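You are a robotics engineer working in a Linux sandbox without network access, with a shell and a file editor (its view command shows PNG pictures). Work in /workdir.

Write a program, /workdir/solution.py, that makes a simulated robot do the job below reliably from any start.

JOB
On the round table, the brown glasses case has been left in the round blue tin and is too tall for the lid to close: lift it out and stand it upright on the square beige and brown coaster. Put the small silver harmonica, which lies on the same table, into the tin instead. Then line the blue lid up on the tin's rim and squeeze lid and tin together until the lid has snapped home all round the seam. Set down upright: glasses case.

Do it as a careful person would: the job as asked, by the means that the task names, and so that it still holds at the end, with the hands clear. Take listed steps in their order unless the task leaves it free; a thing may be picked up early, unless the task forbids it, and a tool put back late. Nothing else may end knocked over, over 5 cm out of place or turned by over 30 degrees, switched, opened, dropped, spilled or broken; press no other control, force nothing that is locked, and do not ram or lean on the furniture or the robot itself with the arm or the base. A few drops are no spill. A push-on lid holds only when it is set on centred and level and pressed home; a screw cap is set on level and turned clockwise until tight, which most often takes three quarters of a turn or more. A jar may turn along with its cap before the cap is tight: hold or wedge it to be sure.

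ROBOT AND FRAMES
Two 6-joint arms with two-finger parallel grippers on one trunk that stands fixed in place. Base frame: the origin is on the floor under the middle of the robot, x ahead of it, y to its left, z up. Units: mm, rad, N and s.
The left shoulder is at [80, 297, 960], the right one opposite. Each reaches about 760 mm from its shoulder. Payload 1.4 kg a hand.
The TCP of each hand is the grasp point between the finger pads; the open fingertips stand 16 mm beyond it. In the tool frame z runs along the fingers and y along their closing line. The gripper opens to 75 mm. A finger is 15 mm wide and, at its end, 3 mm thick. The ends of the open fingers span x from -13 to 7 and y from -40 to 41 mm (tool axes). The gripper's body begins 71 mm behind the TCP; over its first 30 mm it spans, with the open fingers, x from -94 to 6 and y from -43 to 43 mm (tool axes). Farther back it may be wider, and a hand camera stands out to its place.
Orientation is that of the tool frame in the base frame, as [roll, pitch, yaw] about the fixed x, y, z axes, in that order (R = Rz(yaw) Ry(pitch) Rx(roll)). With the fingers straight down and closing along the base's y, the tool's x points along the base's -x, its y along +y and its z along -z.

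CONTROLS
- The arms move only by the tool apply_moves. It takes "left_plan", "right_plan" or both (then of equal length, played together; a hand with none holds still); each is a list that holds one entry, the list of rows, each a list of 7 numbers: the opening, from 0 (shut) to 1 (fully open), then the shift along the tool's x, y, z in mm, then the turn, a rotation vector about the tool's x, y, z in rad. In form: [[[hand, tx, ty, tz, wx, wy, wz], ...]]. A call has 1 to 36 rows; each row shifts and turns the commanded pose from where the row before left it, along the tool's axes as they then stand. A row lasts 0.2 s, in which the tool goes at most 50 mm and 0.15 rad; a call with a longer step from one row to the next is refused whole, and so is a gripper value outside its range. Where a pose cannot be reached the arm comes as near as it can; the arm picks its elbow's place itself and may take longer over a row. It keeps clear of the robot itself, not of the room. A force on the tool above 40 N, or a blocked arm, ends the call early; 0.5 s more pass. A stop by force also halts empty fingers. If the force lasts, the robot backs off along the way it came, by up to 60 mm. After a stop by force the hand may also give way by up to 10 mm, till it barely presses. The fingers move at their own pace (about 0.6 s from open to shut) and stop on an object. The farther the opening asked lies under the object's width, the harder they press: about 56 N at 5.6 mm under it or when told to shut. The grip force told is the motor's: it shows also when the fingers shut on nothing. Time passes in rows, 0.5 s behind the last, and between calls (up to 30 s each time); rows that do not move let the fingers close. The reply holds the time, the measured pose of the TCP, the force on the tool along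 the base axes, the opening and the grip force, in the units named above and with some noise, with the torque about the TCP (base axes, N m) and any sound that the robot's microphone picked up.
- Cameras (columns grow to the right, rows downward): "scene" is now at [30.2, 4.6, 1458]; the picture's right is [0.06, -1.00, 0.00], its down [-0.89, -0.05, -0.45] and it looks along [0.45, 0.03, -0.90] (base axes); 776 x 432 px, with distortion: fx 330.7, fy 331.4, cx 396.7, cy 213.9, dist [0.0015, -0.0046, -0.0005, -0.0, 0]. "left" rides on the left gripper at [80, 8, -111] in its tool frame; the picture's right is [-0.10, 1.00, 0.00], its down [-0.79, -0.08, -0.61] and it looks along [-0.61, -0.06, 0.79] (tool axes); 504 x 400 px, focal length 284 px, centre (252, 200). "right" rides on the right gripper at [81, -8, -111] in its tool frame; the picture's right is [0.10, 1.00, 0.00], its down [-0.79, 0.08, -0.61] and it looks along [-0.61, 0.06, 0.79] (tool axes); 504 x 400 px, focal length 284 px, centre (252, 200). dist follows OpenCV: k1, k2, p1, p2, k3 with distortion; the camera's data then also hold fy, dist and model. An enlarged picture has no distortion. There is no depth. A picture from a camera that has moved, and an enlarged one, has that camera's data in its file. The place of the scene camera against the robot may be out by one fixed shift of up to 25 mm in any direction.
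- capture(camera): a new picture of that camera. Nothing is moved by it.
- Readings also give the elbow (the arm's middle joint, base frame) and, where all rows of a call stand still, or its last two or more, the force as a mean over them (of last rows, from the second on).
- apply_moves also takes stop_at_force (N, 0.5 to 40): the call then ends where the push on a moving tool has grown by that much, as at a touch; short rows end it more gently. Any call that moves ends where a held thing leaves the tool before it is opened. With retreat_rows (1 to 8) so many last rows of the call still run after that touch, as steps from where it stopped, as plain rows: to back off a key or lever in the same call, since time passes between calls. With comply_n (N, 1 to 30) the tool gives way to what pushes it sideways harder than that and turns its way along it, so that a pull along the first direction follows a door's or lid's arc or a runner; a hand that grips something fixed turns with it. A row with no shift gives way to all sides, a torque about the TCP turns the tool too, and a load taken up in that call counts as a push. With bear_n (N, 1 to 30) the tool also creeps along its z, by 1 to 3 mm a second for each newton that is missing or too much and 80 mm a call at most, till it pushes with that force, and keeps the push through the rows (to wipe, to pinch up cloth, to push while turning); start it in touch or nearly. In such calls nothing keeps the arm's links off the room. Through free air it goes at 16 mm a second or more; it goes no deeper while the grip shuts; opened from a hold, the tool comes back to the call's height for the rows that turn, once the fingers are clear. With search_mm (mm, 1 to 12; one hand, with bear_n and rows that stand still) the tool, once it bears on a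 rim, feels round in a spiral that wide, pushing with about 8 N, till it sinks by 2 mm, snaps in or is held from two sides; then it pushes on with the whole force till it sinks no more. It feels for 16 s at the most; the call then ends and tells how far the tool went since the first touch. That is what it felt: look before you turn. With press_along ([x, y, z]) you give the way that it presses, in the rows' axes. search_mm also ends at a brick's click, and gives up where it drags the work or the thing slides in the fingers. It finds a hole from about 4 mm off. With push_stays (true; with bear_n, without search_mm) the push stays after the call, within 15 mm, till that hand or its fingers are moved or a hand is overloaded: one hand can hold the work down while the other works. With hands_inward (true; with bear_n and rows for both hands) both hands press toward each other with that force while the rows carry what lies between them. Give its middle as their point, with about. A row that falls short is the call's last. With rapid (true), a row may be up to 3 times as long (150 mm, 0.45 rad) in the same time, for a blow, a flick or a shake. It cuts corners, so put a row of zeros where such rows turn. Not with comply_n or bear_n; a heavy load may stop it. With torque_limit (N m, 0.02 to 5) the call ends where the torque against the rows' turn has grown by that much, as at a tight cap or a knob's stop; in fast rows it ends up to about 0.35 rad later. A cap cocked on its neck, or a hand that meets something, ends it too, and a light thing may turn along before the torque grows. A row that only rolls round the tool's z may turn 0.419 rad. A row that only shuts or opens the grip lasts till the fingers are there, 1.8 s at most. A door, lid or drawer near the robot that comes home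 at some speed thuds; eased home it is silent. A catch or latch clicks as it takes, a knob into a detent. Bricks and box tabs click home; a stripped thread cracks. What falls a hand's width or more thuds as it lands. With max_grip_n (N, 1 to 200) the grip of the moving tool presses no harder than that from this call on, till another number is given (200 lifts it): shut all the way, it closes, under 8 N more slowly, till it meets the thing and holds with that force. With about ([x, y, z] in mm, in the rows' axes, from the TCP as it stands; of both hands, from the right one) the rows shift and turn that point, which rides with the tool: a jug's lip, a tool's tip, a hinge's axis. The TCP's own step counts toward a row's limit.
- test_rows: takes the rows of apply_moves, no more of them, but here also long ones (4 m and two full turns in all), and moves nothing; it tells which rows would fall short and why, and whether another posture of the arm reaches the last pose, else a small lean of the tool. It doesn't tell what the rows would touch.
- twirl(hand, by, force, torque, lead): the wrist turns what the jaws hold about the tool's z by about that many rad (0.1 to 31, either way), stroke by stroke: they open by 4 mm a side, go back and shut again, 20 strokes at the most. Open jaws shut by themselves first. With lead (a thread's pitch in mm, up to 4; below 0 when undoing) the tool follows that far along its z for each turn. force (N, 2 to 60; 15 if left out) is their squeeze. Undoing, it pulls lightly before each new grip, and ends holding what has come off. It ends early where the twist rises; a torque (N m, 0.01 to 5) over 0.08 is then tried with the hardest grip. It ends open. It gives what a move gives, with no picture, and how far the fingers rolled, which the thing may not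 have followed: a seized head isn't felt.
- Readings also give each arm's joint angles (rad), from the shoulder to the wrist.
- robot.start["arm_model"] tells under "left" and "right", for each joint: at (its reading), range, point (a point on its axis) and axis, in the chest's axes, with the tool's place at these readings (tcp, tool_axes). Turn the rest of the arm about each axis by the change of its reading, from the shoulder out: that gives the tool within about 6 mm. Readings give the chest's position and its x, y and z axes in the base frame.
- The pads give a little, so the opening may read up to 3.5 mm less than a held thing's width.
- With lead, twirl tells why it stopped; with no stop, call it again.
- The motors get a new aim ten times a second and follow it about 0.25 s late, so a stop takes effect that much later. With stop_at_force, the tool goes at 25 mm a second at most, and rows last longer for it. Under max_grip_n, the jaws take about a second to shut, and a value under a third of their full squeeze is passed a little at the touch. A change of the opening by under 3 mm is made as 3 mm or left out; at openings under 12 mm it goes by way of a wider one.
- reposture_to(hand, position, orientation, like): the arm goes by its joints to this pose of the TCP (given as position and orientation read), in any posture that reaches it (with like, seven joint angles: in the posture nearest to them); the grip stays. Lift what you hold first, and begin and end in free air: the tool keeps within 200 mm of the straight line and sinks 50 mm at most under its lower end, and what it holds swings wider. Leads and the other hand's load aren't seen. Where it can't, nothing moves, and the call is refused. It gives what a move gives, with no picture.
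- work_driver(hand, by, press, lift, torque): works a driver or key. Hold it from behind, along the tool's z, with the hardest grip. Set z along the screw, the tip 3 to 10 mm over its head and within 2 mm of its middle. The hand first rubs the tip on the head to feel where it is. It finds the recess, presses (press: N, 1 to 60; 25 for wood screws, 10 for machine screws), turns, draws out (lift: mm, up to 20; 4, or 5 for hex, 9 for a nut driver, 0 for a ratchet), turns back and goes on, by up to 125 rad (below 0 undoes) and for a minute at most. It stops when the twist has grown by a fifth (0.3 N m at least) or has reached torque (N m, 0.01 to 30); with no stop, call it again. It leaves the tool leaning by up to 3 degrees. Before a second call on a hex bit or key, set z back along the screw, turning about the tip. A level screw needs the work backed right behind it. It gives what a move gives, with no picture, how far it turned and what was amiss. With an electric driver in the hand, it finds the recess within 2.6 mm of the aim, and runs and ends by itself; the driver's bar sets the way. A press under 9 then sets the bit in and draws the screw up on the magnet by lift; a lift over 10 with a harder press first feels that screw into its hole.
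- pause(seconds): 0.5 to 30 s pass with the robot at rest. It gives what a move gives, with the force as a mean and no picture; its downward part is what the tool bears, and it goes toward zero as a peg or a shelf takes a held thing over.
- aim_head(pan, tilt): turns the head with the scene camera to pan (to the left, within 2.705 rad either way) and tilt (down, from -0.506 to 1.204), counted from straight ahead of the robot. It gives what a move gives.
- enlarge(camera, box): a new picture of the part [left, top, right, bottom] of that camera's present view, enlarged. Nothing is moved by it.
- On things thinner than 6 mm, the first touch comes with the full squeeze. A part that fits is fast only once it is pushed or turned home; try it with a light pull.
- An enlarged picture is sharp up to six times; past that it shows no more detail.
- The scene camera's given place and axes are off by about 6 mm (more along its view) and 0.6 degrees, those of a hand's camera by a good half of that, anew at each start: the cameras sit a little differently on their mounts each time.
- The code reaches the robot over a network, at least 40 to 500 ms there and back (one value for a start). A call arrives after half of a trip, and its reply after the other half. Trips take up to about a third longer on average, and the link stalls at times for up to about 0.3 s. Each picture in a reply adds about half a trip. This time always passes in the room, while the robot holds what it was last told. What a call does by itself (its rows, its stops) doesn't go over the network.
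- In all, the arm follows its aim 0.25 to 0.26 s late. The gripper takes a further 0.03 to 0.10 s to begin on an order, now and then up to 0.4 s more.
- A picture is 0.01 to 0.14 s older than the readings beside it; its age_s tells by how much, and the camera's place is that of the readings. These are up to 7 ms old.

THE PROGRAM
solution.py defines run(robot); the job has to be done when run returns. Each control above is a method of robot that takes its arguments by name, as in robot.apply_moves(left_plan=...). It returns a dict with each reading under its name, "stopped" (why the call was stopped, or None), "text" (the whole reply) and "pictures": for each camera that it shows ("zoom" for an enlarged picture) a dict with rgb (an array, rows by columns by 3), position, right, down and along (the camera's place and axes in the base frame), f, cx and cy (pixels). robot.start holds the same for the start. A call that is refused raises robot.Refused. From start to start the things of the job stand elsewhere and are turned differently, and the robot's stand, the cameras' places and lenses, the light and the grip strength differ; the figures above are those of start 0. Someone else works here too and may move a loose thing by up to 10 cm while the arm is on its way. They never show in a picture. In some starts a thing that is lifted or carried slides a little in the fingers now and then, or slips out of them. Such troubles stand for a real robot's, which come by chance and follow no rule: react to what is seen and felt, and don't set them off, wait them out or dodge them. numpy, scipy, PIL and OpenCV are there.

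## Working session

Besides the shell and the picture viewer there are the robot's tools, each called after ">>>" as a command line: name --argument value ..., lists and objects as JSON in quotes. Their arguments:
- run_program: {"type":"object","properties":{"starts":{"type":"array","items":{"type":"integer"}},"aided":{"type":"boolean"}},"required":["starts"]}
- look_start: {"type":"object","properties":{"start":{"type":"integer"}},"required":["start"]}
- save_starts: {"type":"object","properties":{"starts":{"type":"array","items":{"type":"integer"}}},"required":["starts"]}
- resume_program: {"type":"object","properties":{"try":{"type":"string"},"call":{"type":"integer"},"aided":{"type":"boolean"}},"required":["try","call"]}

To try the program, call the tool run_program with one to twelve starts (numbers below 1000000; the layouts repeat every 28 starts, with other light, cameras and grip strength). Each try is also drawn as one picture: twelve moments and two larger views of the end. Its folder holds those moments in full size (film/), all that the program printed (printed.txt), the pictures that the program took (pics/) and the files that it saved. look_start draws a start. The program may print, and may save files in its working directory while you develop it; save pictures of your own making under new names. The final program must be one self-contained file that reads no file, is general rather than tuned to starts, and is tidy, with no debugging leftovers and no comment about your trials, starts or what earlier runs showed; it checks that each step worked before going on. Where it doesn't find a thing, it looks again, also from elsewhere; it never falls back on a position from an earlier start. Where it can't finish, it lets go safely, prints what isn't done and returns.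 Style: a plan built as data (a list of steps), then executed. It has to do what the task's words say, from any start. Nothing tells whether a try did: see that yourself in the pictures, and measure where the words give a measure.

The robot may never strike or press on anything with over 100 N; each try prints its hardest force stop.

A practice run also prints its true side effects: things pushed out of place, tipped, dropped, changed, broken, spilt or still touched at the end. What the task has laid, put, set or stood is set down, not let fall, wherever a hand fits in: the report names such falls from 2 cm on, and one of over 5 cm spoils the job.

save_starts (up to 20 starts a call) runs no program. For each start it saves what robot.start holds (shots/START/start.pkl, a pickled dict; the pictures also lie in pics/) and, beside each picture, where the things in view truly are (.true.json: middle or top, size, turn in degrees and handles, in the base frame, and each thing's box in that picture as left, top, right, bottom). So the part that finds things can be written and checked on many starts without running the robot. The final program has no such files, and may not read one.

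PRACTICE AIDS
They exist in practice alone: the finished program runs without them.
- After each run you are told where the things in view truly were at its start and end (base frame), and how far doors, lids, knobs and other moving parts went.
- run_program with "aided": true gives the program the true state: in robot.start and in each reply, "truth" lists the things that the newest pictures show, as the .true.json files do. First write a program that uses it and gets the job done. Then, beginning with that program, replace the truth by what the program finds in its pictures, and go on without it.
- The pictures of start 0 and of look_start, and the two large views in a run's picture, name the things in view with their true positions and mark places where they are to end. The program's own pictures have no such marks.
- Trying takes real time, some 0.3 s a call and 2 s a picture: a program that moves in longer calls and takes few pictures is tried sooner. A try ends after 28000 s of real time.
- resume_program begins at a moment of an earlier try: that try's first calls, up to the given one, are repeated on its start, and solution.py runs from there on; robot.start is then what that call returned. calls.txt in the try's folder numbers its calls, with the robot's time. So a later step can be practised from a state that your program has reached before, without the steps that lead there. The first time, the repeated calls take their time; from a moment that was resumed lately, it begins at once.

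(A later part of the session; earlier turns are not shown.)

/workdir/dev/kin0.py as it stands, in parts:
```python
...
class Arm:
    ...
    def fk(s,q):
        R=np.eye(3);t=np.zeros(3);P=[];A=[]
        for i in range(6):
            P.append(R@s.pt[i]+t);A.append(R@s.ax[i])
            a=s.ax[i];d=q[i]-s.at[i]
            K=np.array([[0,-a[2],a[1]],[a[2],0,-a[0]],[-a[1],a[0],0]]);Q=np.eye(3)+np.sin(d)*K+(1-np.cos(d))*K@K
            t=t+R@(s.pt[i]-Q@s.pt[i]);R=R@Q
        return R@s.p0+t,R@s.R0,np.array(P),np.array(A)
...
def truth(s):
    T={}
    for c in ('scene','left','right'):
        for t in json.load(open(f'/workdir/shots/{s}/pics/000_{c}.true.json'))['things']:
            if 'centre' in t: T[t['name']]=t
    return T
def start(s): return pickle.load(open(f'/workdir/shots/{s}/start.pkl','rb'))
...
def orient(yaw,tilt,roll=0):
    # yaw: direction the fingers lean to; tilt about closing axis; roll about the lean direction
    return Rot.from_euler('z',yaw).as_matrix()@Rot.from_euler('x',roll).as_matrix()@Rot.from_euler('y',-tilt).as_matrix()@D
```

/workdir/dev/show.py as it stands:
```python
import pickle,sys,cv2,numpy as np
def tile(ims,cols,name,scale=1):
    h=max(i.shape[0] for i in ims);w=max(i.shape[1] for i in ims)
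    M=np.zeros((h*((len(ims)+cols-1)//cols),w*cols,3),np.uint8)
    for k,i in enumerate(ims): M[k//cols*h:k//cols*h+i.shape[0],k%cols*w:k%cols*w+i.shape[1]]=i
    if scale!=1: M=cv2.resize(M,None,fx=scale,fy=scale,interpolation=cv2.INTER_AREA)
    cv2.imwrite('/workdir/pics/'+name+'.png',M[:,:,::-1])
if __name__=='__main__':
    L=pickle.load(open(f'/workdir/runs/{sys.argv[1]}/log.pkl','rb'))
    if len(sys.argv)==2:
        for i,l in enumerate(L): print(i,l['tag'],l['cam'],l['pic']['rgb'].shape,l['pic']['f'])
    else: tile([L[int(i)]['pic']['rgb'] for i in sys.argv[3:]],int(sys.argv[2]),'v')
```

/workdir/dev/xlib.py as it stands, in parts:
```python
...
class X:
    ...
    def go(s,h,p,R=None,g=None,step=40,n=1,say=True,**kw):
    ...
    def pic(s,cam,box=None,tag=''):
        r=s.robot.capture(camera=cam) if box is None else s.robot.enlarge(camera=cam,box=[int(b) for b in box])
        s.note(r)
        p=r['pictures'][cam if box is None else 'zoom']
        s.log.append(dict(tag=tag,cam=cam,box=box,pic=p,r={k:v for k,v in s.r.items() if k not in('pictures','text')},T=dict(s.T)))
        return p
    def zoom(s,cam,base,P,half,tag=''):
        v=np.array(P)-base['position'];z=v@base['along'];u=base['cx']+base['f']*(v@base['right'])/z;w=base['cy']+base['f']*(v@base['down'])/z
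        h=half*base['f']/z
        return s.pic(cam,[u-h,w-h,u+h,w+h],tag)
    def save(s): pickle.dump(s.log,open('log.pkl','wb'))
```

View /workdir/pics/v1.png

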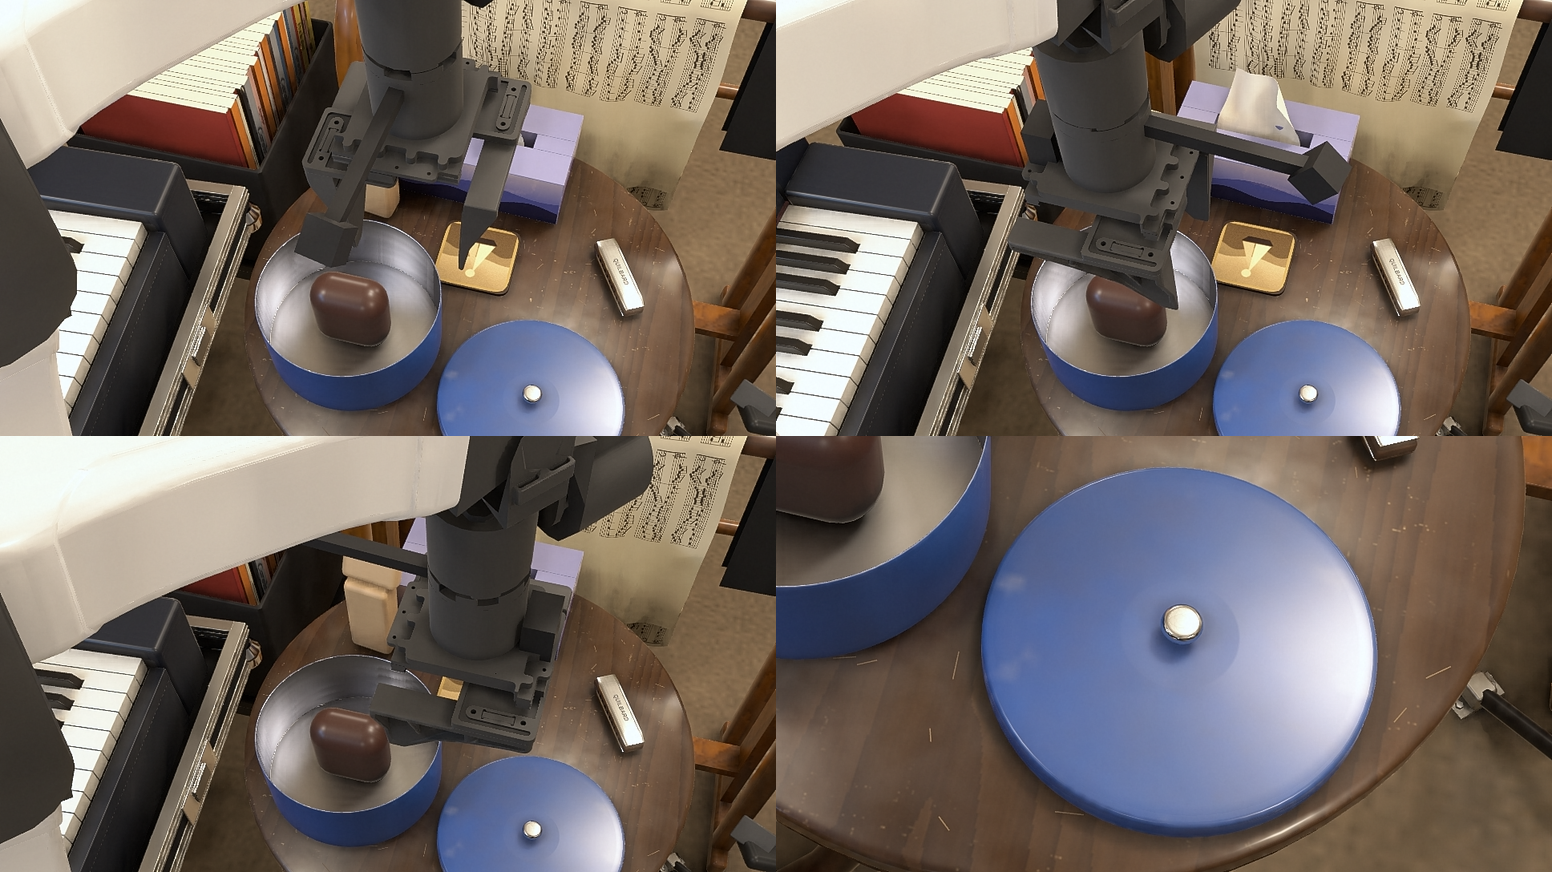

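View /workdir/pics/v.png

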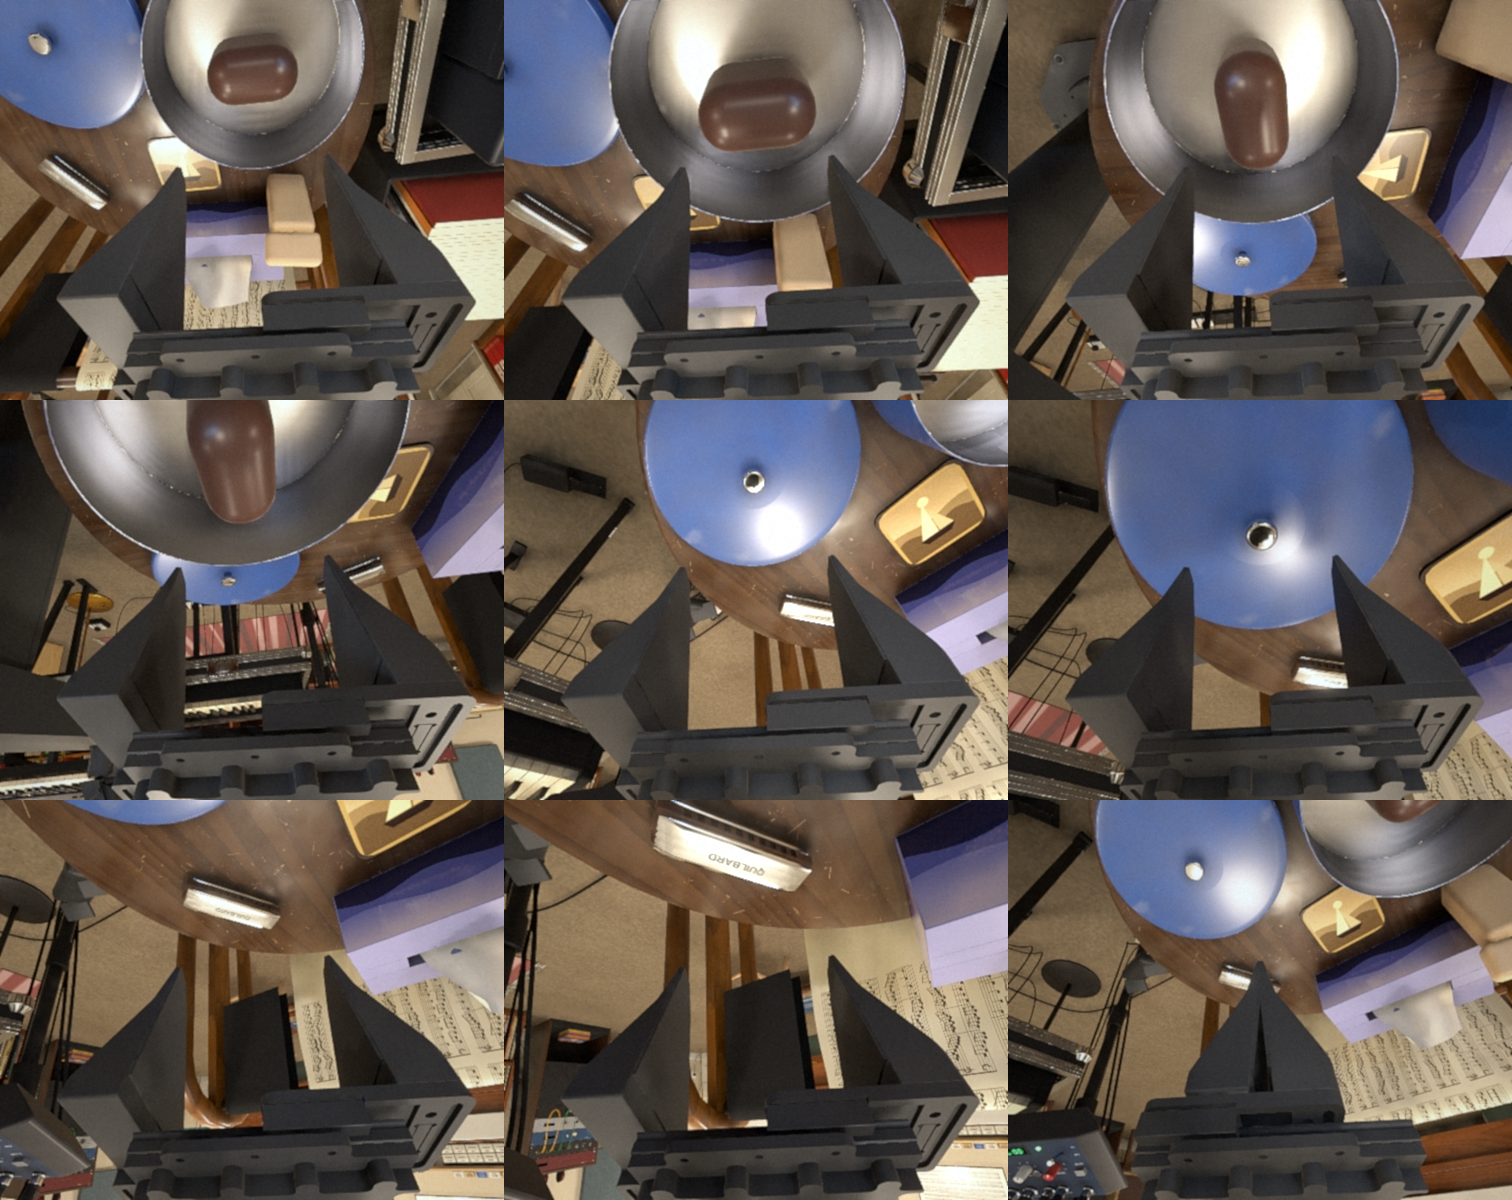

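```bash
cd /workdir/dev && cat > ov.py <<'E'
import pickle,sys,cv2,numpy as np
from show import tile
def proj(p,P):
    v=np.atleast_2d(P)-p['position'];z=v@p['along']
    return np.c_[p['cx']+p['f']*(v@p['right'])/z,p['cy']+p.get('fy',p['f'])*(v@p['down'])/z],z
def circ(c,r,z,n=120):
    a=np.linspace(0,2*np.pi,n);return np.c_[c[0]+r*np.cos(a),c[1]+r*np.sin(a),np.full(n,z)]
def rect(c,sx,sy,yaw,z):
    a=np.radians(yaw);u=np.array([np.cos(a),np.sin(a)]);v=np.array([-u[1],u[0]])
    return np.array([[*(np.array(c[:2])+i*sx/2*u+j*sy/2*v),z] for i,j in((1,1),(-1,1),(-1,-1),(1,-1),(1,1))])
def draw(im,p,P,col=(0,255,0)):
    uv,z=proj(p,P)
    if (z>10).all(): cv2.polylines(im,[np.round(uv*16).astype(np.int32)],False,col,1,cv2.LINE_AA,4)
def over(l):
    p=l['pic'];im=p['rgb'].copy();T=l['T']
    t=T['biscuit tin']['centre'];draw(im,p,circ(t,98,745))
    t=T['lid']['centre'];draw(im,p,circ(t,101,665));draw(im,p,circ(t,10,694))
    t=T['coaster'];draw(im,p,rect(t['centre'],94,94,t['yaw'],665))
    t=T['harmonica'];draw(im,p,rect(t['centre'],102,28,t['yaw'],681))
    return im
if __name__=='__main__':
    L=pickle.load(open(f'/workdir/runs/{sys.argv[1]}/log.pkl','rb'))
    tile([over(L[int(i)]) for i in sys.argv[3:]],int(sys.argv[2]),'v')
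E
python3 ov.py 004_start3 3 1 11 13 15 17 4
```

```text
(no output)
```

View /workdir/pics/v.png

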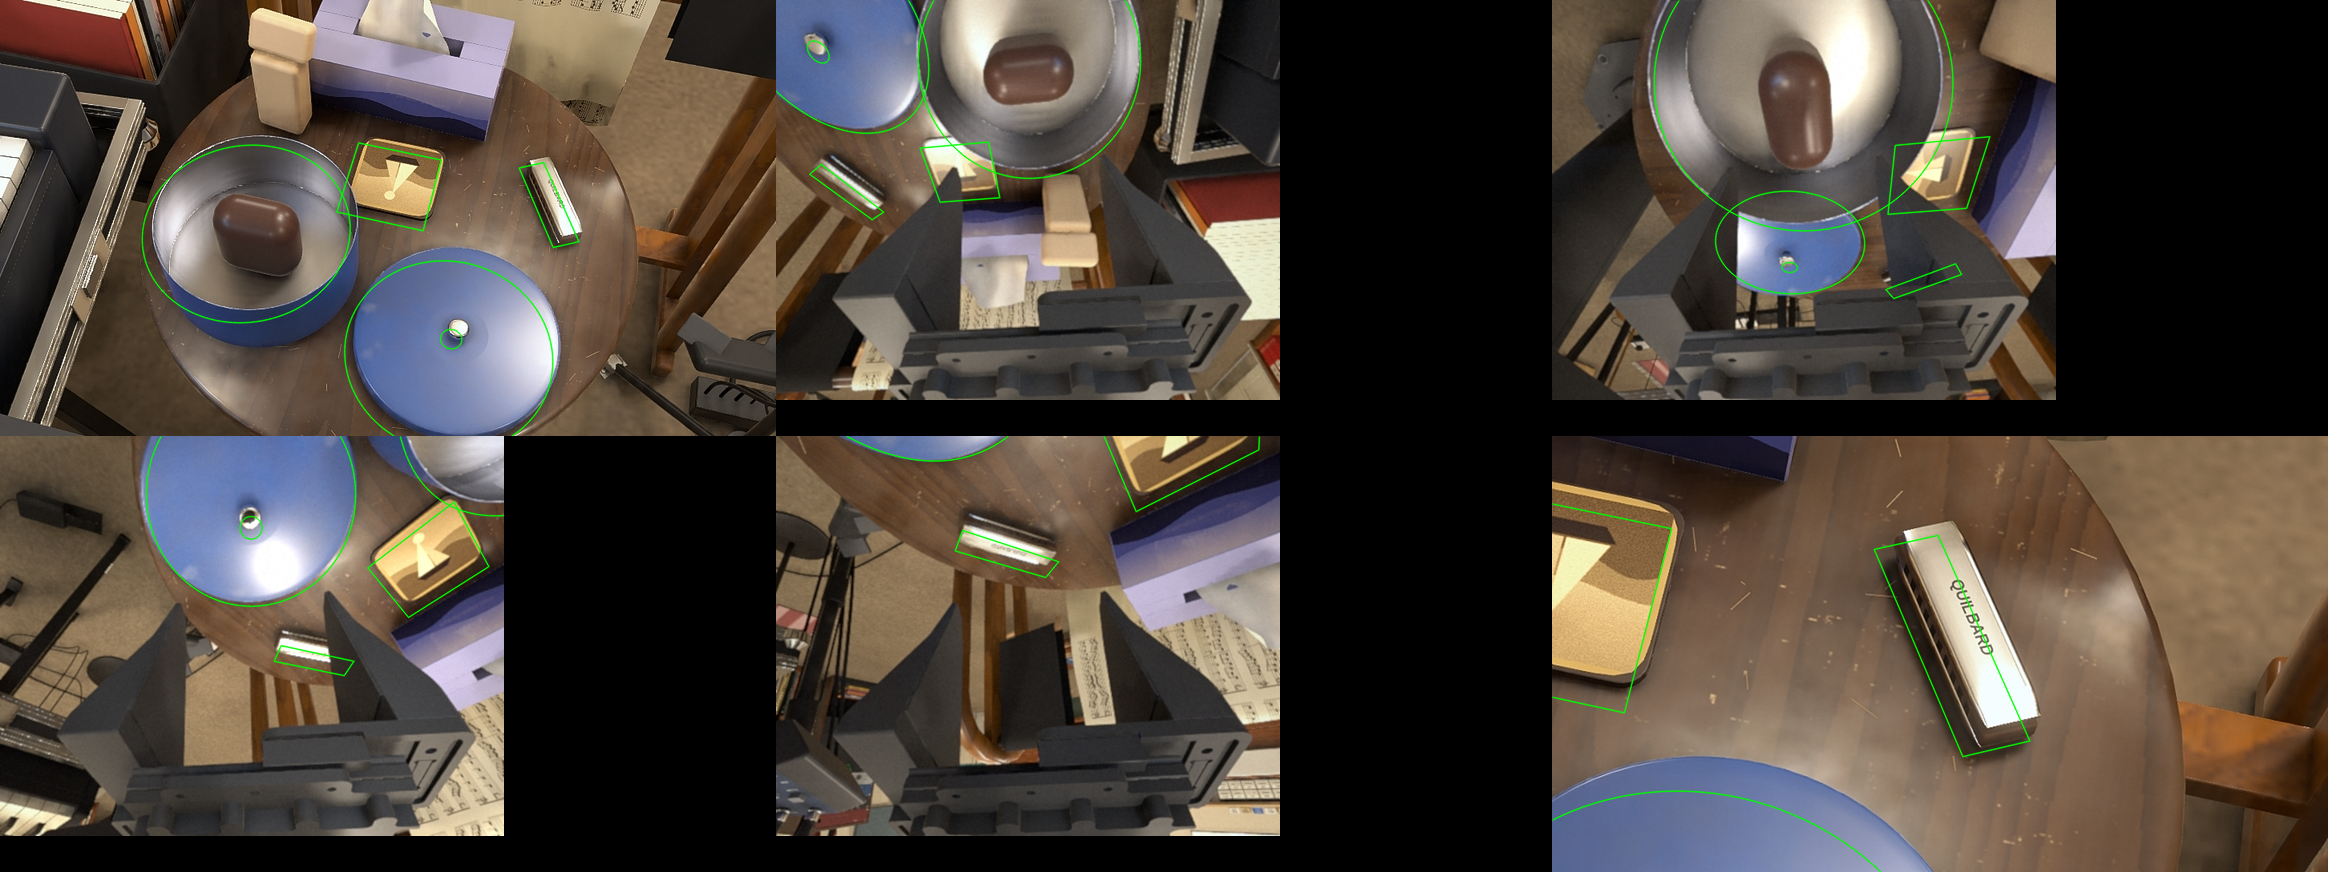

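```bash
cd /workdir/dev && cat > r2.py <<'E'
from kin0 import *
import sys
# analytic IK
def ik(h,p,R):
    b=np.array([60,300 if h=='left' else -300,0.])
    z=R[:,2];c=p-44.4*R[:,0]-166*z   # on roll axis where the yaw axis crosses
    v=c-b;az=np.arctan2(v[1],v[0]);er=np.array([np.cos(az),np.sin(az),0]);et=np.array([-er[1],er[0],0])
    side=np.arcsin(z@et);pitch=np.arctan2(-z[2],z@er)
    u=np.cos(pitch)*er-np.sin(pitch)*np.array([0,0,1.]);n=np.cross(u,et)
    w=c-74*u-b;r=w@er-20;hh=w[2]-960
    d=np.hypot(r,hh)
    x0=np.cross(np.cross(z,-n)*0+np.cross(n,z),z)*1
    roll=np.arctan2(R[:,0]@np.cross(n,z),-R[:,0]@n)
    return d,side,roll,pitch
hand=[(89,9,-123,24)]+[(x,y,z,6) for x,y,z in [(0,s*33,-20) for s in(1,-1)]+[(x,s*58,-65) for x in(0,-30,-60) for s in (1,-1)]+[(x,s*37,-77) for x in(0,-88) for s in (1,-1)]]
hand=np.array(hand,float)
def clear(p,R,T,case_on):
    P=p+hand[:,:3]@R.T;r=hand[:,3]
    c=P[:,2]-660-r
    for ctr,rad,top in ((T['biscuit tin']['centre'],98,745),(T['lid']['centre'],101,680),(T['lid']['centre'],12,694))+(((T['coaster']['centre'],42,756),) if case_on else ()):
        a=np.hypot(*(P[:,:2]-ctr[:2]).T)-rad;b=P[:,2]-top
        c=np.minimum(c,np.where((a>0)&(b>0),np.hypot(a,b),np.maximum(a,b))-r)
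    return c.min()
a=Arm(start(0),'left')
for q in ([0.3,1.2,0.6,0.3,1.3,0.8],[0.3,1.4,0.24,-0.3,1.9,-1.2]):
    p,R,P,A=a.fk(np.array(q));print(ik('left',p,R),np.linalg.norm(P[3]-P[1]))
for s in range(28):
    T=truth(s);h=T['harmonica'];t=T['biscuit tin']['centre'];T['lid']={'centre':[t[0]-40,t[1]-210]}
    line=f"{s} {h['centre'][:2]} {h['yaw']}"
    for arm in ('left','right'):
        best=None
        for flip in (0,180):
          y=np.radians(h['yaw']+flip)
          for off in (-30,-20,-10,0,10,20,30):
           for tilt in range(-50,50,5):
            for roll in range(-20,21,5):
              cost=abs(tilt)+2*abs(roll)+0.5*abs(off)
              if best and cost>=best[0]: continue
              R=orient(y,np.radians(tilt),np.radians(roll));p=np.array(h['centre'])+[off*np.cos(y),off*np.sin(y),8]
              d,side,rl,pitch=ik(arm,p,R)
              if d<505 and abs(rl)<1.95 and clear(p,R,T,True)>10: best=(cost,tilt,roll,off,round(np.degrees(rl)))
        line+=f'   {arm} {best}'
    print(line)
E
python3 r2.py
```

```text
(np.float64(508.08190323691764), np.float64(-0.2709957791788092), np.float64(-0.7998335058196502), np.float64(0.5293135218189562)) 507.88161231201804
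(np.float64(516.3446651248751), np.float64(0.32975820345782425), np.float64(1.2001883833055684), np.float64(-0.23076752991905472)) 516.2110145885184
0 [627.0, -46.0] -169.0   left (90.0, 35, -20, -30, -47)   right (40.0, 35, 0, -10, 12)
1 [561.0, 68.0] 32.0   left (35.0, 20, 0, -30, -59)   right (40.0, 30, 0, -20, 4)
2 [595.0, 17.0] 73.0   left (40.0, 0, -20, 0, -97)   right (50.0, 40, 0, -20, -41)
3 [573.0, -48.0] -151.0   left (50.0, -10, 20, 0, 111)   right (25.0, 20, 0, -10, -3)
4 [596.0, -44.0] -2.0   left (50.0, 40, 0, -20, -29)   right (30.0, 30, 0, 0, 26)
5 [677.0, 17.0] 60.0   left None   right (100.0, 45, -20, -30, -38)
6 [571.0, 3.0] -95.0   left None   right (45.0, 35, -5, 0, -54)
7 [595.0, -17.0] 178.0   left (40.0, 40, 0, 0, -26)   right (35.0, 35, 0, 0, 28)
8 [651.0, -31.0] -152.0   left None   right (45.0, 40, 0, -10, -3)
9 [534.0, -59.0] 75.0   left (30.0, 0, -15, 0, -109)   right (15.0, 15, 0, 0, -47)
10 [549.0, -35.0] -70.0   left (55.0, 20, 10, -30, 37)   right (20.0, 0, 10, 0, 94)
11 [588.0, -6.0] 157.0   left (35.0, 30, 0, -10, -7)   right (50.0, 35, 5, -10, 53)
12 [590.0, -28.0] -86.0   left None   right (30.0, 0, 15, 0, 110)
13 [609.0, -67.0] -9.0   left (65.0, 40, -5, -30, -25)   right (35.0, 30, 0, -10, 31)
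14 [535.0, -25.0] 69.0   left (35.0, 5, 15, 0, 73)   right (20.0, 20, 0, 0, -38)
15 [580.0, -68.0] 76.0   left None   right (30.0, 30, 0, 0, -52)
16 [618.0, -40.0] -8.0   left (85.0, 30, -20, -30, -28)   right (40.0, 40, 0, 0, 30)
17 [550.0, 12.0] 165.0   left (25.0, 20, 0, -10, -15)   right (35.0, 30, 0, -10, 48)
18 [534.0, -65.0] -72.0   left (35.0, 35, 0, 0, 32)   right (10.0, 0, 5, 0, 94)
19 [566.0, 60.0] -52.0   left (30.0, 20, 5, 0, 26)   right None
20 [630.0, -30.0] -1.0   left (65.0, 40, -5, -30, -29)   right (45.0, 40, 0, -10, 24)
21 [578.0, 7.0] 102.0   left None   right (45.0, 0, 15, 30, 102)
22 [592.0, -33.0] -112.0   left None   right (35.0, 35, 0, 0, -40)
23 [566.0, 77.0] -158.0   left (50.0, 35, 0, -30, -48)   right (50.0, 35, 0, -30, 14)
24 [563.0, 19.0] 164.0   left (65.0, 25, 15, -20, -12)   right (55.0, 15, 15, -20, 49)
25 [508.0, 13.0] 89.0   left (20.0, 5, 5, -10, 56)   right (20.0, 20, 0, 0, -54)
26 [659.0, 15.0] 22.0   left (90.0, 35, -20, -30, -52)   right (65.0, 45, 5, -20, 7)
27 [601.0, -44.0] 130.0   left None   right (40.0, 0, -20, 0, -101)
```

```bash
cd /workdir/dev && cat > e2.py <<'E'
def run(robot):
    x=X(robot);Q=dict(say=False)
    x.go('right',[250,-280,980],D,**Q)
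    x.go('left',[250,420,1020],D,**Q)
    x.r=robot.aim_head(pan=0.25,tilt=1.05)
    sc=x.pic('scene',tag='scene')
    T={k:np.array(v['centre']) for k,v in x.T.items()}
    x.zoom('scene',sc,[500,110,670],290,'table')
    x.zoom('scene',sc,T['lid'],115,'lid')
    x.zoom('scene',sc,T['biscuit tin'],125,'tin')
    x.zoom('scene',sc,T['harmonica'],100,'harm')
    x.zoom('scene',sc,T['coaster'],100,'coaster')
    tin=T['biscuit tin'];lid=T['lid'];co=T['coaster'];ha=T['harmonica'];mid=(tin+lid)/2
    def hop(h,L):
        for k,(p,R) in enumerate(L):
            x.go(h,p,R,**Q)
            x.pic(h,tag=h+str(k))
            if k==1: x.pic(h,box=[150,125,360,290],tag=h+'tips')
    hop('left',(([mid[0]+20,mid[1],960],orient(0,-10)),([lid[0],lid[1],850],orient(-20)),([lid[0],lid[1],750],orient(-40)),([lid[0],lid[1],860],orient(30)),([tin[0],tin[1],860],orient(80)),([tin[0],tin[1],810],orient(90,25)),
        ([co[0]-20,co[1],860],orient(-15,25)),([tin[0],tin[1],860],orient(-20)),([tin[0],tin[1],830],orient(-90,10))))
    x.go('left',[300,350,960],D,**Q)
    x.go('left',[250,420,1020],D,**Q)
    u=ha[:2]-[60,-300];d=np.linalg.norm(u);u/=d;az=np.degrees(np.arctan2(u[1],u[0]));far=np.array([60,-300])+u*min(d-50,600)
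    hop('right',(([lid[0],lid[1]-30,930],orient(40,0)),([lid[0],lid[1],830],orient(45,15)),([*far,820],orient(az,30)),([*far,750],orient(az,30)),([lid[0],lid[1]-40,800],orient(60,35)),([lid[0],lid[1]-20,850],orient(100,0))))
    x.go('right',[300,-100,950],orient(40),**Q)
    x.r=robot.aim_head(pan=0.0,tilt=-0.5)
    x.save()
E
cat xlib.py e2.py > ../solution.py
```

```text
(no output)
```

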